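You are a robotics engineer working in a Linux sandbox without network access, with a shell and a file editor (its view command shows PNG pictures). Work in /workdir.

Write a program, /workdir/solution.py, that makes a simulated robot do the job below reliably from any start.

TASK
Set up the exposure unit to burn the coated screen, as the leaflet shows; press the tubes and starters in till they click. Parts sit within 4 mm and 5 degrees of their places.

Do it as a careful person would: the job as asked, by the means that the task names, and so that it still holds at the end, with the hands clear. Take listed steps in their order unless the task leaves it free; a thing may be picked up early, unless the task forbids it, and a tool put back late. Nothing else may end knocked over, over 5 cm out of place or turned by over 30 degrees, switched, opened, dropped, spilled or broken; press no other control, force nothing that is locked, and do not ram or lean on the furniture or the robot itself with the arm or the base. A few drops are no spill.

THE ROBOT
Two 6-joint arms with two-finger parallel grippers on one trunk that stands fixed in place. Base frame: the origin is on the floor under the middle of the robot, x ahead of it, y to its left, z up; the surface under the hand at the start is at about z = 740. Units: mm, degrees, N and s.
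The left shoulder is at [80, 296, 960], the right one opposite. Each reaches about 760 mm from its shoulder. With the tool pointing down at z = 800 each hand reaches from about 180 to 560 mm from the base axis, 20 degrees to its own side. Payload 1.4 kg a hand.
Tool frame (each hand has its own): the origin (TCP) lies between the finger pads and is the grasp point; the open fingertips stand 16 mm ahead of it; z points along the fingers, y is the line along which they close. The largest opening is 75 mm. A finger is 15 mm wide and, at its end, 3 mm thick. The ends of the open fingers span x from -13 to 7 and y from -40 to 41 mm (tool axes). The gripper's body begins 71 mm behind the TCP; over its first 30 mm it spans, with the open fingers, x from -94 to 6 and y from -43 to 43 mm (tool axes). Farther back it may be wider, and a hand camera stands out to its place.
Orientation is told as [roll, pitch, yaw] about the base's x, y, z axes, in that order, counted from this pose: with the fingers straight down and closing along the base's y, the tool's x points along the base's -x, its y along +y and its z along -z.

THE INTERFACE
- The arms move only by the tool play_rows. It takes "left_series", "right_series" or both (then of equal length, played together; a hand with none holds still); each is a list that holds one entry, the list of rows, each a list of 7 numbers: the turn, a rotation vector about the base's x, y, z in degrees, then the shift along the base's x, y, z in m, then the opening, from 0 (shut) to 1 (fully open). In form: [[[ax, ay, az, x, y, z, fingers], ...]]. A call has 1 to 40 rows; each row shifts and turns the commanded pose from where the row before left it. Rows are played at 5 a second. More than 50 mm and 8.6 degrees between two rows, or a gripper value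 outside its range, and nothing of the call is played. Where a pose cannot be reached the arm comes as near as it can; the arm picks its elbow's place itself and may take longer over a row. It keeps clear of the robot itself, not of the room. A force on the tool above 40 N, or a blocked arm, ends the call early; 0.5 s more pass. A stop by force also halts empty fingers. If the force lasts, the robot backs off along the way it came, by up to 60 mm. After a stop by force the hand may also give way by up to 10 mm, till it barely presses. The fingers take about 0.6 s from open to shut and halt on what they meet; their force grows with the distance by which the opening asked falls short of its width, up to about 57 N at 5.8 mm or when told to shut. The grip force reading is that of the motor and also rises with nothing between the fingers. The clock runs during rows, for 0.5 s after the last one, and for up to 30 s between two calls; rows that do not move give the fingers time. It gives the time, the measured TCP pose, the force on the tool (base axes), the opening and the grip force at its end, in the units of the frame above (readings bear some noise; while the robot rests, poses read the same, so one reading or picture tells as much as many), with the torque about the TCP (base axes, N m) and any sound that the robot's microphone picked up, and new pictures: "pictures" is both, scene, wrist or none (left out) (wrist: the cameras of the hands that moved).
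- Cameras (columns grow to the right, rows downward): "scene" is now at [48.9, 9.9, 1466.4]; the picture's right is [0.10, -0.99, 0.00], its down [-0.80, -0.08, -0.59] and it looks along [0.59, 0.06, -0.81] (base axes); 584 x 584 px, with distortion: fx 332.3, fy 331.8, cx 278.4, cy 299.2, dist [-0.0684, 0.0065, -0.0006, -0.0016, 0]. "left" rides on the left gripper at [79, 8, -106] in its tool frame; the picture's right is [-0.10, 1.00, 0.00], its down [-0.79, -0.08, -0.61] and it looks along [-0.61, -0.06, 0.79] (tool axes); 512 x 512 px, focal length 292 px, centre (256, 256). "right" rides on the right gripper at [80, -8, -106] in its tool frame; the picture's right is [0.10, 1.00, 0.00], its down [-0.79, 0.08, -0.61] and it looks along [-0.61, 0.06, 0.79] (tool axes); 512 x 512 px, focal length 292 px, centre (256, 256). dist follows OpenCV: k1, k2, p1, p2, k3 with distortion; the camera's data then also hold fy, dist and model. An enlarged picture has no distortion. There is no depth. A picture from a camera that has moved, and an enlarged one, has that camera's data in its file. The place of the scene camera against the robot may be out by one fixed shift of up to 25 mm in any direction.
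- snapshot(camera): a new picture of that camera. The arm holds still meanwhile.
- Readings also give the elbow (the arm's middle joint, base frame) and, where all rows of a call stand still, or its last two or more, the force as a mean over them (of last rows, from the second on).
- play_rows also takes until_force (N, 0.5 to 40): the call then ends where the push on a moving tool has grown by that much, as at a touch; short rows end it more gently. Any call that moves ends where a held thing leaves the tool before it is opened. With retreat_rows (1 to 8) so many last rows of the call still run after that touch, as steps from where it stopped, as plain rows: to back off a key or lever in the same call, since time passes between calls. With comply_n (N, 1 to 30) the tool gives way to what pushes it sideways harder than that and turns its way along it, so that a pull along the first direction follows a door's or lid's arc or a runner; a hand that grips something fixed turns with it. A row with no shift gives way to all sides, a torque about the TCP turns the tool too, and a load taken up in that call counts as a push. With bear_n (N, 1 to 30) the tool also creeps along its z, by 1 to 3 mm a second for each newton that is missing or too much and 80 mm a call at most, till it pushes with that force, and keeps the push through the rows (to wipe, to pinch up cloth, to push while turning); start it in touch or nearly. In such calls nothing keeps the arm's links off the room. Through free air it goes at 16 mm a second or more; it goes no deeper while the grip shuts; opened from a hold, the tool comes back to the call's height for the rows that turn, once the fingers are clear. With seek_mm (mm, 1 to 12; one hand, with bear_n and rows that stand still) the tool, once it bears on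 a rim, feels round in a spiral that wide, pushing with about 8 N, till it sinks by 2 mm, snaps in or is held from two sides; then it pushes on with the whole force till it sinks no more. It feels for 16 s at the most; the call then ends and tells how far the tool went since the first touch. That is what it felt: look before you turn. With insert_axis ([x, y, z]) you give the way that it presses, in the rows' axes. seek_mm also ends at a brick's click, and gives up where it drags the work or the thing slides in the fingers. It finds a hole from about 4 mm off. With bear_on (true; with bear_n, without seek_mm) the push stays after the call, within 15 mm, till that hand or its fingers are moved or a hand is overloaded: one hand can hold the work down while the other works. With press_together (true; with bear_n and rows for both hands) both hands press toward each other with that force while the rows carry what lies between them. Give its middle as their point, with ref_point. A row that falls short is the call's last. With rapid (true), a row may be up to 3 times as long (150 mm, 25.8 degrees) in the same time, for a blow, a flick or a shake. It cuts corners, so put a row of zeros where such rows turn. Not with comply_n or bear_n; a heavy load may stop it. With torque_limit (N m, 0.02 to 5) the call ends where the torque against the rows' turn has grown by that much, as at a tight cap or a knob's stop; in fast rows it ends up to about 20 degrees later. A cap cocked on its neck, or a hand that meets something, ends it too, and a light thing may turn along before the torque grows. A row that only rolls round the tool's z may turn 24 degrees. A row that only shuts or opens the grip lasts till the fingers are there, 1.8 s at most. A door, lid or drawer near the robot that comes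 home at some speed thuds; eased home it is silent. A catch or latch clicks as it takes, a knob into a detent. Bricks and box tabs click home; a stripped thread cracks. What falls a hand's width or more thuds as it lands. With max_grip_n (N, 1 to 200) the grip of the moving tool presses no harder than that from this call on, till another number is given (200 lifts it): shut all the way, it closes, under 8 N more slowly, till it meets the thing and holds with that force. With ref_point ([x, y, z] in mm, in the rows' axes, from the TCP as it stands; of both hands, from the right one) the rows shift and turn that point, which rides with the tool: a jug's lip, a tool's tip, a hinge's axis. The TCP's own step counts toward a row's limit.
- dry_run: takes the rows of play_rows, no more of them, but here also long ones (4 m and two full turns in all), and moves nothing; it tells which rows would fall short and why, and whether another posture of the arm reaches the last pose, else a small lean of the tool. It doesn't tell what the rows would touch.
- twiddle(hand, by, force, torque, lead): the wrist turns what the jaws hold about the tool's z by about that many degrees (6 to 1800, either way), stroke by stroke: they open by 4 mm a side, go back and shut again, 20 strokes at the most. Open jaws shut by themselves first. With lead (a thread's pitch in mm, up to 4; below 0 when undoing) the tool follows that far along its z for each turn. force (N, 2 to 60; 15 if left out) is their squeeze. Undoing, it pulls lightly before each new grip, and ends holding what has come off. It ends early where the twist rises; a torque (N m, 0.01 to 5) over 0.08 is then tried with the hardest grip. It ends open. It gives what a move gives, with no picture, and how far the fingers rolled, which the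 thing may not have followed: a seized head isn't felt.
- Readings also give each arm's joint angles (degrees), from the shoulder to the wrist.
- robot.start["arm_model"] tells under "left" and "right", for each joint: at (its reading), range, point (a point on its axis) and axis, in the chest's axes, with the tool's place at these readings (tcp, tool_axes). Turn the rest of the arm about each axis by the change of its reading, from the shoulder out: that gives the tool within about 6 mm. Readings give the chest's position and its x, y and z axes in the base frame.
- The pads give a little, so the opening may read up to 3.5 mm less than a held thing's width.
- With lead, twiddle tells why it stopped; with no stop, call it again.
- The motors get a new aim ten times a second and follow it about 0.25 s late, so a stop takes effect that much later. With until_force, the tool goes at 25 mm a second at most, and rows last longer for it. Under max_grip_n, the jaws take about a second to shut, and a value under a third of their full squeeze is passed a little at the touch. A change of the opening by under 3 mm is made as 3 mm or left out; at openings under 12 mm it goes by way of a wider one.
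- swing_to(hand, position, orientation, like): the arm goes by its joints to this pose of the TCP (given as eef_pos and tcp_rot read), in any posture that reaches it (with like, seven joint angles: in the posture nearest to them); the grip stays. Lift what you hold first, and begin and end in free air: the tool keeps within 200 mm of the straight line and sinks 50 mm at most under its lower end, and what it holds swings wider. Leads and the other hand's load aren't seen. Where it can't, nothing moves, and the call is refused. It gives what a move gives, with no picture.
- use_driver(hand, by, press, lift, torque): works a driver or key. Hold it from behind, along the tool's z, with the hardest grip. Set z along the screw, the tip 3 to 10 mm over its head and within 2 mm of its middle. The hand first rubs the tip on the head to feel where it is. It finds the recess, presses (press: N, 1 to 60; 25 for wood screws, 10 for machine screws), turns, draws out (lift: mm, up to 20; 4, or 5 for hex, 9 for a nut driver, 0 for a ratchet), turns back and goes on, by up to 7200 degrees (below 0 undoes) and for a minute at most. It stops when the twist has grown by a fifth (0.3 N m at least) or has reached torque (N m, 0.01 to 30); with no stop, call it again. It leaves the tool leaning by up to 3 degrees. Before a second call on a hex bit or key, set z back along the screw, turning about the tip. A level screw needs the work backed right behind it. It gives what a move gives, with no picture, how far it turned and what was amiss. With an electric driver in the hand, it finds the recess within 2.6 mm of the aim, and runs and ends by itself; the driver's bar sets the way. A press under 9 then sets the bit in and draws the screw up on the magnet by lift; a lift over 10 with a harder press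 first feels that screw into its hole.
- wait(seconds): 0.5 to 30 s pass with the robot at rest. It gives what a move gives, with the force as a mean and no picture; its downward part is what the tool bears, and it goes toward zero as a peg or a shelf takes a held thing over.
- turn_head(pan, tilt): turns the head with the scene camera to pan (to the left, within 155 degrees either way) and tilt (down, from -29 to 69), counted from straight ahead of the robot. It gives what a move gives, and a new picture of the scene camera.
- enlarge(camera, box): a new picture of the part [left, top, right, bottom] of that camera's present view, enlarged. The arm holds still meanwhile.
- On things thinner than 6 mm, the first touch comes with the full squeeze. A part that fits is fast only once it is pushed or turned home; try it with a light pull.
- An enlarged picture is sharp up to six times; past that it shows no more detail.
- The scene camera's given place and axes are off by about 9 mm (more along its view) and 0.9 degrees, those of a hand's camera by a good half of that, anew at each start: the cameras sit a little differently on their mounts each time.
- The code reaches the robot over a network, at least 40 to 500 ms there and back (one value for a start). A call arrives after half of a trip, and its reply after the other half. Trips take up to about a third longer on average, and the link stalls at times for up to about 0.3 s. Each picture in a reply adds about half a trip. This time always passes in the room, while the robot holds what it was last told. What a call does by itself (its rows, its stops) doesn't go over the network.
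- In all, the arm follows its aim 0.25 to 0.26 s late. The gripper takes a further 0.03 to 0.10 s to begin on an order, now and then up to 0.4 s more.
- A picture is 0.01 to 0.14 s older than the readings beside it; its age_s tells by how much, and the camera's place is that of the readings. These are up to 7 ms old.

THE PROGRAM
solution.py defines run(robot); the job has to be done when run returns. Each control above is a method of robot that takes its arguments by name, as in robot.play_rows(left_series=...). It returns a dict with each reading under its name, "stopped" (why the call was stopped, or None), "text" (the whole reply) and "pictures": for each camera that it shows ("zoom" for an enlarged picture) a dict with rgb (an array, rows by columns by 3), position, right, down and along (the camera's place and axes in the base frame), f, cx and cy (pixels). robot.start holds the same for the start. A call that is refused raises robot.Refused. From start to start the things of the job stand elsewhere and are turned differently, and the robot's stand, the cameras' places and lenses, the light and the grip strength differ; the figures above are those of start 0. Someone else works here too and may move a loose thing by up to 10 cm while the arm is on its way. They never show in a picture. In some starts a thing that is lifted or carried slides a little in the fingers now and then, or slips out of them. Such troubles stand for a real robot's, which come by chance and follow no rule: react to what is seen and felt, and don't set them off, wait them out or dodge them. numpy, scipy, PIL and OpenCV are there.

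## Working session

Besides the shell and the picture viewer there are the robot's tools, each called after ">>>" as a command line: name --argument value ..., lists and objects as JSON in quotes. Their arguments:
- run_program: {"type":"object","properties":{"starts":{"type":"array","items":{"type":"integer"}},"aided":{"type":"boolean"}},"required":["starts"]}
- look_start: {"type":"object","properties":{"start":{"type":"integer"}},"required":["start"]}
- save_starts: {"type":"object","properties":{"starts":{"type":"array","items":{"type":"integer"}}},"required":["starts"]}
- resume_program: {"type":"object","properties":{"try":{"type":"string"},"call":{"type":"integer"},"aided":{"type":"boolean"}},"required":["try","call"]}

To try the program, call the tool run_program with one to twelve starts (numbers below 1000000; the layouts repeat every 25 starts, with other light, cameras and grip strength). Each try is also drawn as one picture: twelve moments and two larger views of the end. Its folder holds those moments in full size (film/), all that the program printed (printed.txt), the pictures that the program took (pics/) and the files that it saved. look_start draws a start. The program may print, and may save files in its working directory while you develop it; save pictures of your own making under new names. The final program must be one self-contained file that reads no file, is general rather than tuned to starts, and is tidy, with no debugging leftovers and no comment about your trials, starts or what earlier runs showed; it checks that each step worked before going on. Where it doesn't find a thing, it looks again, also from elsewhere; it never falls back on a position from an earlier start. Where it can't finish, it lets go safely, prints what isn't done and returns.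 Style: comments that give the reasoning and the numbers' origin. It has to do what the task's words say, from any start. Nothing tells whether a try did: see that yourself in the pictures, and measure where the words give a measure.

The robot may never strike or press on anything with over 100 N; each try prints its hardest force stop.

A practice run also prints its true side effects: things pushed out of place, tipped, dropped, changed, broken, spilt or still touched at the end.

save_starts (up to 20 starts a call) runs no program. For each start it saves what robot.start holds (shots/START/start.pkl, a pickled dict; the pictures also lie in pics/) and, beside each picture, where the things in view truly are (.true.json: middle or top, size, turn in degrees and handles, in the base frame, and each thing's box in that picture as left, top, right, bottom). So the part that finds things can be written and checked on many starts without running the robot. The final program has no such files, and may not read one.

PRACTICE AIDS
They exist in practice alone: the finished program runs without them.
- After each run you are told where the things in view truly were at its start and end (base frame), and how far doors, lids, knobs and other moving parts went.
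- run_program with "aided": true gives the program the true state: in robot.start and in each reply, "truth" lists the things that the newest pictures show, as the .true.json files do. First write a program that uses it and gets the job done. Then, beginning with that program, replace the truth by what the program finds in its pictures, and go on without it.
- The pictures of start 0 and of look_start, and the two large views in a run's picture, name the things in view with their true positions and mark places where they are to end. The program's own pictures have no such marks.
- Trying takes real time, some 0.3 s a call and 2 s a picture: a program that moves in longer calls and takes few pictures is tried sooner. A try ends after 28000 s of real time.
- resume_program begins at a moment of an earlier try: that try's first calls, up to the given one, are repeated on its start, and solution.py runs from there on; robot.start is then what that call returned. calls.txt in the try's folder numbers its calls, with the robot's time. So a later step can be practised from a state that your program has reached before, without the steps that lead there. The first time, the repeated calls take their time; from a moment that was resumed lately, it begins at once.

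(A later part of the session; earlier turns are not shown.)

View /workdir/v/a.png

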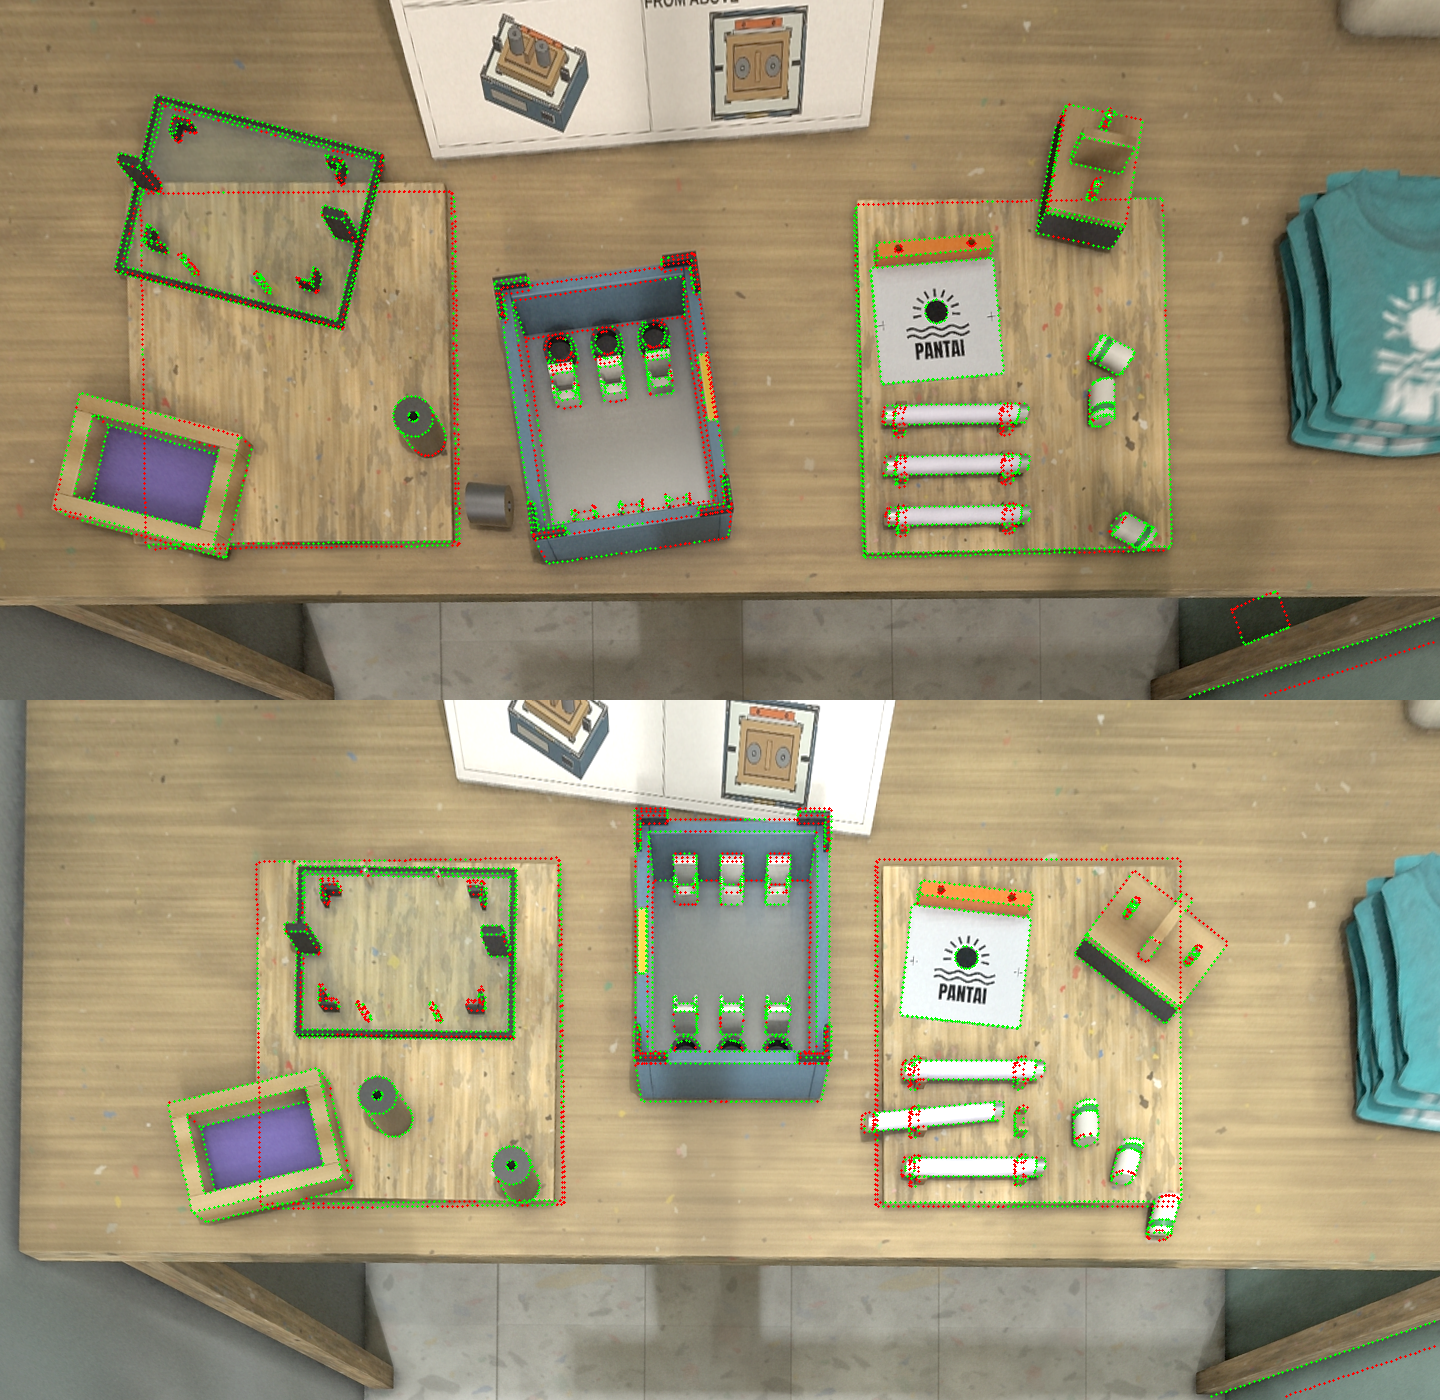

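```bash
cd /workdir && wc -l src/*.py tools/*.py dev/*.py && cat src/10_geometry.py src/20_model.py
```

```text
   116 src/10_geometry.py
    89 src/20_model.py
   133 src/30_shapes.py
    57 src/35_kinds.py
   212 src/40_vision.py
    86 src/50_finding.py
   210 src/60_robot.py
   161 src/70_world.py
    13 tools/arm1.py
    36 tools/arm2.py
    26 tools/arm3.py
    28 tools/arm4.py
     5 tools/build.py
    44 tools/cal.py
     9 tools/cal1.py
    33 tools/cal2.py
    14 tools/fake.py
    26 tools/find1.py
    20 tools/find2.py
    49 tools/fing.py
    10 tools/grain.py
    18 tools/grid.py
     9 tools/lay.py
    12 tools/mont.py
    18 tools/rect.py
     9 tools/rect2.py
    12 tools/showlog.py
    10 tools/top.py
  1078 dev/core.py
    21 dev/dbg.py
    39 dev/ex.py
    41 dev/kin.py
    64 dev/pm.py
   234 dev/vis.py
  2942 total
import functools
import itertools

import cv2
import numpy as np
from numpy.lib.stride_tricks import sliding_window_view
from scipy.linalg import block_diag
from scipy.spatial import ConvexHull
from scipy.spatial.transform import Rotation

# ------------------------------------------------------------------------------------------------
# Geometry. Poses are 4 x 4 matrices (or stacks of them); units are mm and degrees.
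# ------------------------------------------------------------------------------------------------

X, Y, Z = np.eye(3)
inv = np.linalg.inv
norm = np.linalg.norm


def unit(v):
    return v / norm(v, axis=-1, keepdims=True)


def rot(vector):
    """The rotation matrix of a rotation vector."""
    flat = Rotation.from_rotvec(np.radians(vector).reshape(-1, 3))
    return flat.as_matrix().reshape(np.shape(vector)[:-1] + (3, 3))


def pose(R=np.eye(3), p=(0, 0, 0)):
    T = np.zeros(np.broadcast_shapes(np.shape(R)[:-2], np.shape(p)[:-1]) + (4, 4))
    T[..., :3, :3], T[..., :3, 3], T[..., 3, 3] = R, p, 1
    return T


def shift(x=0, y=0, z=0):
    return pose(p=(x, y, z))


def turn(axis, degrees):
    return pose(rot(np.multiply.outer(degrees, axis)))


def apply(T, points):
    return np.asarray(points, float) @ T[..., :3, :3].swapaxes(-1, -2) + T[..., None, :3, 3]


def nudge(T, step):
    """T shifted by step[:3] and turned about its own origin by step[3:], both in the outer axes."""
    return pose(rot(step[..., 3:]) @ T[..., :3, :3], T[..., :3, 3] + step[..., :3])


def gap(A, B):
    """The step that nudges B into A."""
    R = A[..., :3, :3] @ B[..., :3, :3].swapaxes(-1, -2)
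    angle = Rotation.from_matrix(R.reshape(-1, 3, 3)).as_rotvec(degrees=True).reshape(R.shape[:-1])
    return np.concatenate([A[..., :3, 3] - B[..., :3, 3], angle], -1)


def heading(v):
    return np.degrees(np.arctan2(v[..., 1], v[..., 0]))


def angle_between(a, b):
    return np.degrees(np.arccos(np.clip((unit(a) * unit(b)).sum(-1), -1, 1)))


def spread(*sigma):
    """A covariance matrix from standard deviations."""
    return np.diag(np.square(np.hstack(sigma), dtype=float))


def turned(cov, R):
    """The covariance of a step, told in other axes."""
    both = np.kron(np.eye(2), R)
    return both @ cov @ both.T


# ------------------------------------------------------------------------------------------------
# The arms' kinematics, with the lengths and ranges of the robot's arm model. The six angles are
# the turn of the shoulder, the pitch of upper arm, forearm and wrist, the hand's sideways lean
# and its roll; side is 1 for the left arm and -1 for the right.
# ------------------------------------------------------------------------------------------------

DOWN = turn(Y, 180)  # the tool at roll, pitch and yaw 0
UPPER_ARM, FOREARM, WRIST, HAND = 264., np.array([245., 0, 60]), 74., np.array([-44., 0, -166.3])
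LOWEST, HIGHEST = np.array([[-148, -88, -88, -178, -88, -118], [148, 118, 85, -2, 88, 118]])


def shoulder(side):
    return np.array([60., 300 * side, 960])


def forward(side, angles):
    """The pose of the TCP."""
    a = np.moveaxis(np.asarray(angles, float), -1, 0)
    return (shift(*shoulder(side)) @ turn(Z, a[0]) @ shift(x=20) @ turn(Y, a[1]) @ shift(z=UPPER_ARM)
            @ turn(Y, a[2]) @ shift(*FOREARM) @ turn(Y, a[3]) @ shift(z=-WRIST) @ turn(X, a[4])
            @ turn(Z, a[5]) @ shift(*HAND) @ DOWN)


def inverse(side, T):
    """The angles for a pose of the TCP, elbow up, and how many mm of reach are left to spare."""
    R = T[..., :3, :3] @ DOWN[:3, :3]
    w = T[..., :3, 3] - R @ HAND - shoulder(side)
    yaw = np.arctan2(w[..., 1], w[..., 0])
    c, s = np.cos(yaw)[..., None], np.sin(yaw)[..., None]
    out, across = c * R[..., 0, :] + s * R[..., 1, :], c * R[..., 1, :] - s * R[..., 0, :]
    pitch = np.arctan2(out[..., 2], R[..., 2, 2])
    lean, roll = -np.arcsin(np.clip(across[..., 2], -1, 1)), np.arctan2(across[..., 0], across[..., 1])
    x = np.hypot(w[..., 0], w[..., 1]) - 20 + WRIST * np.sin(pitch)
    z = w[..., 2] + WRIST * np.cos(pitch)
    a, b, d = UPPER_ARM, norm(FOREARM), np.hypot(x, z)
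    upper = np.arctan2(x, z) - np.arccos(np.clip((a * a + d * d - b * b) / (2 * a * d), -1, 1))
    elbow = np.arccos(np.clip((d * d - a * a - b * b) / (2 * a * b), -1, 1)) - np.arctan2(FOREARM[0], FOREARM[2])
    return np.degrees(np.stack([yaw, upper, elbow, pitch - upper - elbow, lean, roll], -1)), a + b - d
# ------------------------------------------------------------------------------------------------
# Models: things are built of convex solids, each of one material.
# ------------------------------------------------------------------------------------------------

# A material's usual colour in the pictures, the spread of its log brightness and how widely its hue
# varies (1 for paint, more for metal that mirrors what is around it). Only the differences across
# an edge are ever used, so the light and a camera's colour cast drop out. What lies behind a model
# is taken for the first one, the wood of the table. Anything may lie behind a finger, so it is
# given that same colour, which expects no particular step.
MATERIALS = {
    'wood': ((150, 122, 78), .35, 1), 'blue': ((62, 95, 122), .4, 1), 'black': ((42, 42, 42), .35, 1),
    'hole': ((20, 18, 16), .3, 1), 'white': ((185, 182, 170), .3, 1), 'floor': ((135, 132, 128), .45, 1),
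    'yellow': ((205, 165, 35), .3, 1), 'purple': ((78, 55, 125), .35, 1), 'orange': ((190, 95, 38), .3, 1),
    'green': ((45, 115, 62), .3, 1), 'lamp': ((185, 178, 195), .3, 1), 'film': ((175, 175, 178), .3, 1),
    'beech': ((160, 125, 75), .35, 1), 'steel': ((85, 85, 85), .6, 1), 'mirror': ((82, 72, 55), .5, 3),
    'cap': ((150, 145, 130), .6, 1), 'cradle': ((105, 75, 45), .35, 1), 'finger': ((150, 122, 78), .4, 1),
    'hand': ((48, 47, 46), .4, 1), 'clear': ((0, 0, 0), 1, 1)}
MATERIAL = {name: i for i, name in enumerate(MATERIALS)}


def block(x0, x1, y0, y1, z0, z1):
    return np.array([(x, y, z) for x in (x0, x1) for y in (y0, y1) for z in (z0, z1)], float)


def prism(axis, start, end, section):
    """A section of (across, z) points, drawn out along 'x' or 'y'."""
    return np.array([(a, u, z) if axis == 'x' else (u, a, z) for a in (start, end) for u, z in section], float)


def lathe(profile, x=0, y=0, sides=24):
    """A profile of (radius, z) points, spun about an upright axis through x, y."""
    a = np.arange(sides) * 2 * np.pi / sides
    return np.vstack([np.c_[x + r * np.cos(a), y + r * np.sin(a), np.full(sides, z)] for r, z in profile])


def mirrored(solids, *axes):
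    """The solids together with their mirror images along the given axes."""
    for axis in axes:
        solids = solids + [(points * (1 - 2 * axis), *rest) for points, *rest in solids]
    return solids


class Model:
    """Solids are (corner points, material) or (corner points, material, radius of the edges).

    'clear' solids are in the way but not seen; 'hand' solids hide things but are not looked for.
    """

    def __init__(self, solids):
        self.solids, edges, normals, rounding = [], [], [], []
        for points, material, *radius in solids:
            hull = ConvexHull(points)
            planes = hull.equations
            same = np.abs(planes[:, None] - planes[None]).max(2) < 1e-4
            self.solids.append((planes[np.unique(same.argmax(1))], MATERIAL[material], points))
            for i, (face, neighbours) in enumerate(zip(hull.simplices, hull.neighbors)):
                for k, j in enumerate(neighbours):
                    if i < j and not same[i, j] and material not in ('clear', 'hand'):
                        edges.append(points[np.delete(face, k)])
                        normals.append(planes[[i, j], :3])
                        rounding.append(sum(radius))
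        self.edges, self.normals, self.rounding = np.array(edges), np.array(normals), np.array(rounding)
        self.boxes = np.array([(points.min(0), points.max(0)) for *_, points in self.solids])
        self.centres, self.radii = self.boxes.mean(1), norm(self.boxes[:, 1] - self.boxes[:, 0], axis=1) / 2
        self.opaque = np.array([material != MATERIAL['clear'] for _, material, _ in self.solids])
        points = np.vstack([points for *_, points in self.solids])
        self.corners = points[ConvexHull(points).vertices]
        self.radius = norm(np.ptp(points, axis=0)) / 2


def cast(bodies, rays):
    """Depth, material and normal where unit rays from the origin first meet the (model, pose) bodies."""
    depth, material, normal = np.full(len(rays), np.inf), np.zeros(len(rays), int), np.zeros((len(rays), 3))
    for model, T in bodies:
        R = T[:3, :3]
        origin, directions = -R.T @ T[:3, 3], rays @ R
        centres = model.centres - origin
        near = (centres ** 2).sum(1)[:, None] - (centres @ directions.T) ** 2 < model.radii[:, None] ** 2
        for k in np.flatnonzero(near.any(1) & model.opaque):
            planes, stuff, _ = model.solids[k]
            i = np.flatnonzero(near[k])
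            slope = directions[i] @ planes[:, :3].T
            t = -(planes[:, :3] @ origin + planes[:, 3]) / np.where(np.abs(slope) < 1e-9, 1e-9, slope)
            entries = np.where(slope <= -1e-9, t, -np.inf)
            entry = entries.max(1)
            hit = (entry < np.where(slope > -1e-9, t, np.inf).min(1)) & (entry > 0) & (entry < depth[i])
            i = i[hit]
            depth[i], material[i], normal[i] = entry[hit], stuff, planes[entries.argmax(1)[hit], :3] @ R.T
    return depth, material, normal
```

```bash
cd /workdir && cat src/30_shapes.py src/35_kinds.py
```

```text
# ------------------------------------------------------------------------------------------------
# The things of the job, with sizes measured in close pictures. Flat things have their origin in
# the middle of the underside and their back toward +y; round ones have it in their centre and
# their axis along z.
# ------------------------------------------------------------------------------------------------

TABLE = 740.
ROWS = (-45, 0, 45)  # y of the lamps in the case
TUBE_X, SOCKET_X = -24, 78


def corner_guides(x, y, length, thickness, bottom, top):
    """Four black angles around a rectangle of half sizes x and y, with a lead-in of 2 mm."""
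    def section(inner):
        outer = inner + thickness
        return [(outer, bottom), (inner, bottom), (inner, top - 2), (inner + 2, top), (outer, top)]
    return mirrored([(prism('x', x + thickness - length, x + thickness, section(y)), 'black'),
                     (prism('y', y + thickness - length, y + thickness, section(x)), 'black')], X, Y)


def shifted(solids, x=0, y=0):
    return [(points + (x, y, 0), *rest) for points, *rest in solids]


def case_solids():
    solids = [(block(-102, 102, -78, 78, 0, 8), 'floor'), (block(-30, 30, -88, -80, 56, 56.2), 'yellow')]
    solids += mirrored([(block(-114, 114, 78, 90, 0, 56), 'blue', 1.2)], Y)
    solids += mirrored([(block(102, 114, -78, 78, 0, 56), 'blue', 1.2)], X)
    solids += corner_guides(109, 85, 30, 5, 56, 65)
    clip = mirrored([(prism('x', 54, 62, [(11.2, 8), (8.2, 8), (8.2, 28.1), (10.7, 30), (11.2, 30)]), 'white')], Y)
    clip += [(block(54, 62, -8.2, 8.2, 8, 20), 'white'),
             (prism('y', -11, 11, [(69.5, 8), (75.5, 8), (75.5, 37.3), (71.5, 37.3), (69.5, 35.3)]), 'white')]
    socket = [(lathe([(15, 8), (15, 21)]), 'black'), (lathe([(11, 21), (11, 21.05)]), 'hole')]
    for y in ROWS:
        solids += shifted(mirrored(clip, X), TUBE_X, y) + shifted(socket, SOCKET_X, y)
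    return solids


def glass_solids():
    tab_and_pin = [(block(83, 104.5, -4.8, 4.8, 4, 30), 'black', 1.5),
                   (lathe([(2.9, 4), (2.9, 23.3), (1.7, 24.5)], 35, 68, 12), 'mirror')]
    return ([(block(-103, 103, -79, 79, 0, 4), 'clear')] + mirrored([(block(-108, 108, 79, 84, 0, 4), 'black')], Y)
            + mirrored([(block(103, 108, -79, 79, 0, 4), 'black')] + tab_and_pin, X)
            + shifted(corner_guides(75.9, 55.9, 16, 4, 4, 14), y=-2))


def film_solids():
    return ([(block(-60, 60, -63, 49, 0, .6), 'film'), (block(-55, 55, 49, 63, 0, 12.1), 'orange'),
             (lathe([(11.25, .6), (11.25, .65)], 0, 2), 'black')]
            + mirrored([(lathe([(3.7, 12.1), (3.7, 12.15)], 35, 56, 16), 'hole')], X))


def screen_solids():
    return ([(block(-59, 59, -39, 39, 0, 1.6), 'purple')] + mirrored([(block(-75, 75, 39, 55, 0, 20), 'beech', 1)], Y)
            + mirrored([(block(59, 75, -39, 39, 0, 20), 'beech', 1)], X))


def pad_solids():
    peg = [(lathe([(3.8, 23.7), (3.8, 38.8)], 37, 0, 12), 'mirror'), (lathe([(3.8, 38.8), (2.6, 40)], 37, 0, 12), 'steel')]
    return [(block(-57.5, 57.5, -37.5, 37.5, 0, 19.4), 'black'), (block(-57.5, 57.5, -37.5, 37.5, 19.4, 23.7), 'beech', 1),
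            (block(-6, 6, -25, 25, 23.7, 47), 'beech', 1.5)] + mirrored(peg, X)


def weight_solids():
    face = [(lathe([(18, 18), (18, 18.03)], sides=32), 'steel'), (lathe([(4.7, 18), (4.7, 18.06)], sides=16), 'hole')]
    return [(lathe([(18, -18), (18, 18)], sides=32), 'mirror')] + mirrored(face, Z)


def starter_solids():
    return [(lathe([(8.8, -18), (10.5, -16.6), (10.5, 6)]), 'white'), (lathe([(10.5, 6), (10.5, 12)]), 'green'),
            (lathe([(10.5, 12), (10.5, 17.3), (9.1, 18)]), 'white')]


def tube_solids():
    return [(lathe([(7.9, -59.3), (7.9, 59.3)]), 'lamp')] + mirrored([(lathe([(8, 59.3), (8, 68)]), 'cap')], Z)


def board_solids():
    return [(block(-150, 150, -170, 170, 0, 9), 'wood')]


def lamp_board_solids():
    cradle = [(block(-4, 4, -12, 12, 9, 13), 'cradle')] + mirrored([(block(-4, 4, 9, 12, 13, 21), 'cradle')], Y)
    return board_solids() + [solid for x in (-115, -11) for y in (-142, -94, -46) for solid in shifted(cradle, x, y)]


def leaflet_solids():
    """The foot of the leaflet, which leans back, and the room that it takes up with its stand."""
    return [(prism('x', -215, 215, [(0, 0), (3, 0), (23, 100), (20, 100)]), 'white'),
            (prism('x', -215, 215, [(20, 100), (23, 100), (63, 300), (60, 300)]), 'hand'),
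            (block(-220, 220, -5, 150, 0, 300), 'clear')]


# A finger as (z, x of its slanting back edge, thickness) in the tool's frame; its straight edge is at x = 6.5.
FINGER = np.array([(16, -7, 2.7), (8, -14, 4.3), (-2, -23, 5.9), (-14, -38, 8.7), (-28, -58, 14.8),
                   (-42, -78, 23), (-55, -97, 31), (-71, -97, 31)])
TIP = FINGER[0, 0]


@functools.cache
def fingertips(width):
    """The outline of the fingers' last 44 mm as their own camera sees it."""
    rings = [[(6.5, width / 2, z), (6.5, width / 2 + thickness, z), (-7.1 - .84 * (TIP - z), width / 2 + thickness, z),
              (-7.1 - .84 * (TIP - z), width / 2 + .038 * (TIP - z), z)] for z, _, thickness in FINGER[:5]]
    model = Model(mirrored([(np.array(a + b), 'finger') for a, b in zip(rings, rings[1:])], Y))
    z, y = model.edges[..., 2], model.edges[:, :1, 1]
    joint = (z[:, 0] == z[:, 1]) & (z[:, 0] < TIP)
    inner_crease = (model.normals[..., 0] > .9).any(1) & (model.normals[..., 1] * np.sign(y) < -.9).any(1)
    keep = ~joint & ~inner_crease & (model.normals.prod(1).sum(1) < .9)
    model.edges, model.normals, model.rounding = model.edges[keep], model.normals[keep], model.rounding[keep]
    return model


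@functools.cache
def hand_model(width):
    """The gripper, a little oversize, as something that hides other things."""
    rings = [block(back - 1, 7, width / 2 - .3, width / 2 + thickness + .7, z + .7, z) for z, back, thickness in FINGER]
    fingers = [(np.vstack(rings[a:b + 1]), 'hand') for a, b in ((0, 2), (2, 3), (3, 4), (4, 7))]
    return Model(mirrored(fingers, Y) + [(block(-96, 12, -48, 48, -170, -66), 'hand')])


@functools.cache
def hand_points(width):
    """Points that stand for the gripper, its camera and the wrist, and the room that each needs."""
    points = []
    for z in (16, 12, 8, 3, -2, -8, -14, -21, -28, -42, -55):
        back, thickness = (np.interp(-z, -FINGER[:, 0], FINGER[:, k]) for k in (1, 2))
        points += [(x, side * (width / 2 + y), z) for x in np.linspace(6.5, back, min(7, int(3 - back / 7)))
                   for y in (0, thickness) for side in (1, -1)]
    points += [(x, y, z) for x in (6, -44, -94) for y in (-43, -15, 15, 43) for z in (-71, -101)]
    points += [(x, y, z) for x, z in ((89, -98), (69, -114), (105, -119), (40, -110)) for y in (-21, 0, 21)]
    room = .02 * norm(np.array(points) - (0, 0, TIP), axis=1)  # the hand may lean a degree more than is known
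    return np.array(points + [(-44, 0, -120), (-44, 0, -166)], float), np.r_[room, 36, 45]
# ------------------------------------------------------------------------------------------------
# Kinds of things: how each may lie, which turns leave it as it was, and how it can be gripped.
# ------------------------------------------------------------------------------------------------

def grips(points, up, closing, width, depths, leans=range(-50, 51, 10), cost=0.):
    """Grips as (pose of the tool on the thing, width, cost).

    The fingers close along `closing`, either way round, and may lean about that line, for there
    their pads stay flat on the thing. The tips pass a point by one of the depths; the first point
    and the first depth are the best.
    """
    found = []
    for (i, point), (j, depth), lean, y in itertools.product(enumerate(points), enumerate(depths), leans,
                                                             (closing, -closing)):
        z = rot(y * lean) @ -up
        found.append((pose(np.c_[np.cross(y, z), y, z], point + z * (depth - TIP)), width, cost + .5 * (i > 0) + .5 * j))
    return found


class Kind:
    """rests are (pose on level ground at the origin, the range of yaws that look different)."""

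    def __init__(self, name, solids, rests, alike=(np.eye(4),), ways=(), entry=0., squeeze=57, clicks=False):
        self.name, self.model, self.rests, self.alike = name, Model(solids), rests, np.array(alike)
        self.entry = entry  # how far above its seat it first meets what guides it in
        self.squeeze, self.clicks = squeeze, clicks
        self.grips, self.widths, self.costs = (np.array([way[k] for way in ways]) for k in range(3))

    def yawed(self, step):
        """All of its rests, turned in steps of about so many degrees."""
        return np.concatenate([turn(Z, np.linspace(0, span, int(np.ceil(span / step)) or 1, endpoint=False)) @ rest
                               for rest, span in self.rests])


LEVEL, LYING, FLIPPED = np.eye(4), turn(Y, 90), turn(Y, 180)
HALF_TURN, SPINS = turn(Z, [0, 180]), turn(Z, np.arange(0, 360, 15))
AROUND = range(-130, 131, 5)  # leans from the axis of a round thing, from over its top to beyond its side

CASE = Kind('case', case_solids(), [(LEVEL, 360)])
LEAFLET = Kind('leaflet', leaflet_solids(), [(LEVEL, 360)])
BOARD, LAMP_BOARD = Kind('board', board_solids(), []), Kind('lamp board', lamp_board_solids(), [])
TUBE = Kind('tube', tube_solids(), [(shift(z=8) @ LYING, 180)], np.r_[SPINS, SPINS @ FLIPPED],
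            grips([(0, 0, 0), (0, 0, -25), (0, 0, 25)], X, Y, 16, (5.5, 3.5))[::2], entry=17.3, squeeze=30, clicks=True)
STARTER = Kind('starter', starter_solids(), [(shift(z=18), 0), (shift(z=10.5) @ LYING, 360), (shift(z=18) @ FLIPPED, 0)],
               SPINS, grips([(0, 0, 8), (0, 0, 2)], Z, Y, 21, (8, 5), AROUND)[::2], entry=11, squeeze=40, clicks=True)
GLASS = Kind('glass', glass_solids(), [(LEVEL, 360)], entry=9,
             ways=[way for x in (-93.7, 93.7) for way in grips([(x, 0, 19)], Z, X, 21.5, (12, 9))
                   + grips([(x, 0, 19)], Z, Y, 9.6, (12, 9), cost=1)])
FILM = Kind('film', film_solids(), [(LEVEL, 360)], entry=20.5, squeeze=25,
            ways=grips([(0, 56, 7), (-15, 56, 7), (15, 56, 7)], Z, Y, 14, (4, 2)))
SCREEN = Kind('screen', screen_solids(), [(LEVEL, 180)], HALF_TURN, entry=10,
              ways=grips([(0, 47, 12), (-20, 47, 12), (20, 47, 12)], Z, Y, 16, (7, 4))
              + grips([(67, 0, 12), (67, -18, 12), (67, 18, 12)], Z, X, 16, (7, 4), cost=.5))
PAD = Kind('pad', pad_solids(), [(LEVEL, 180)], HALF_TURN, entry=18.4,
           ways=grips([(0, 0, 37)], Z, X, 12, (9, 6)) + grips([(0, 0, 37)], Z, Y, 50, (9, 6), cost=.5))
WEIGHT = Kind('weight', weight_solids(), [(shift(z=18), 0), (shift(z=18) @ LYING, 180)], np.r_[SPINS, SPINS @ FLIPPED],
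              grips([(0, 0, 3)], Z, Y, 36, (13, 9), range(-90, 91, 5))[::2], entry=16.3)
```

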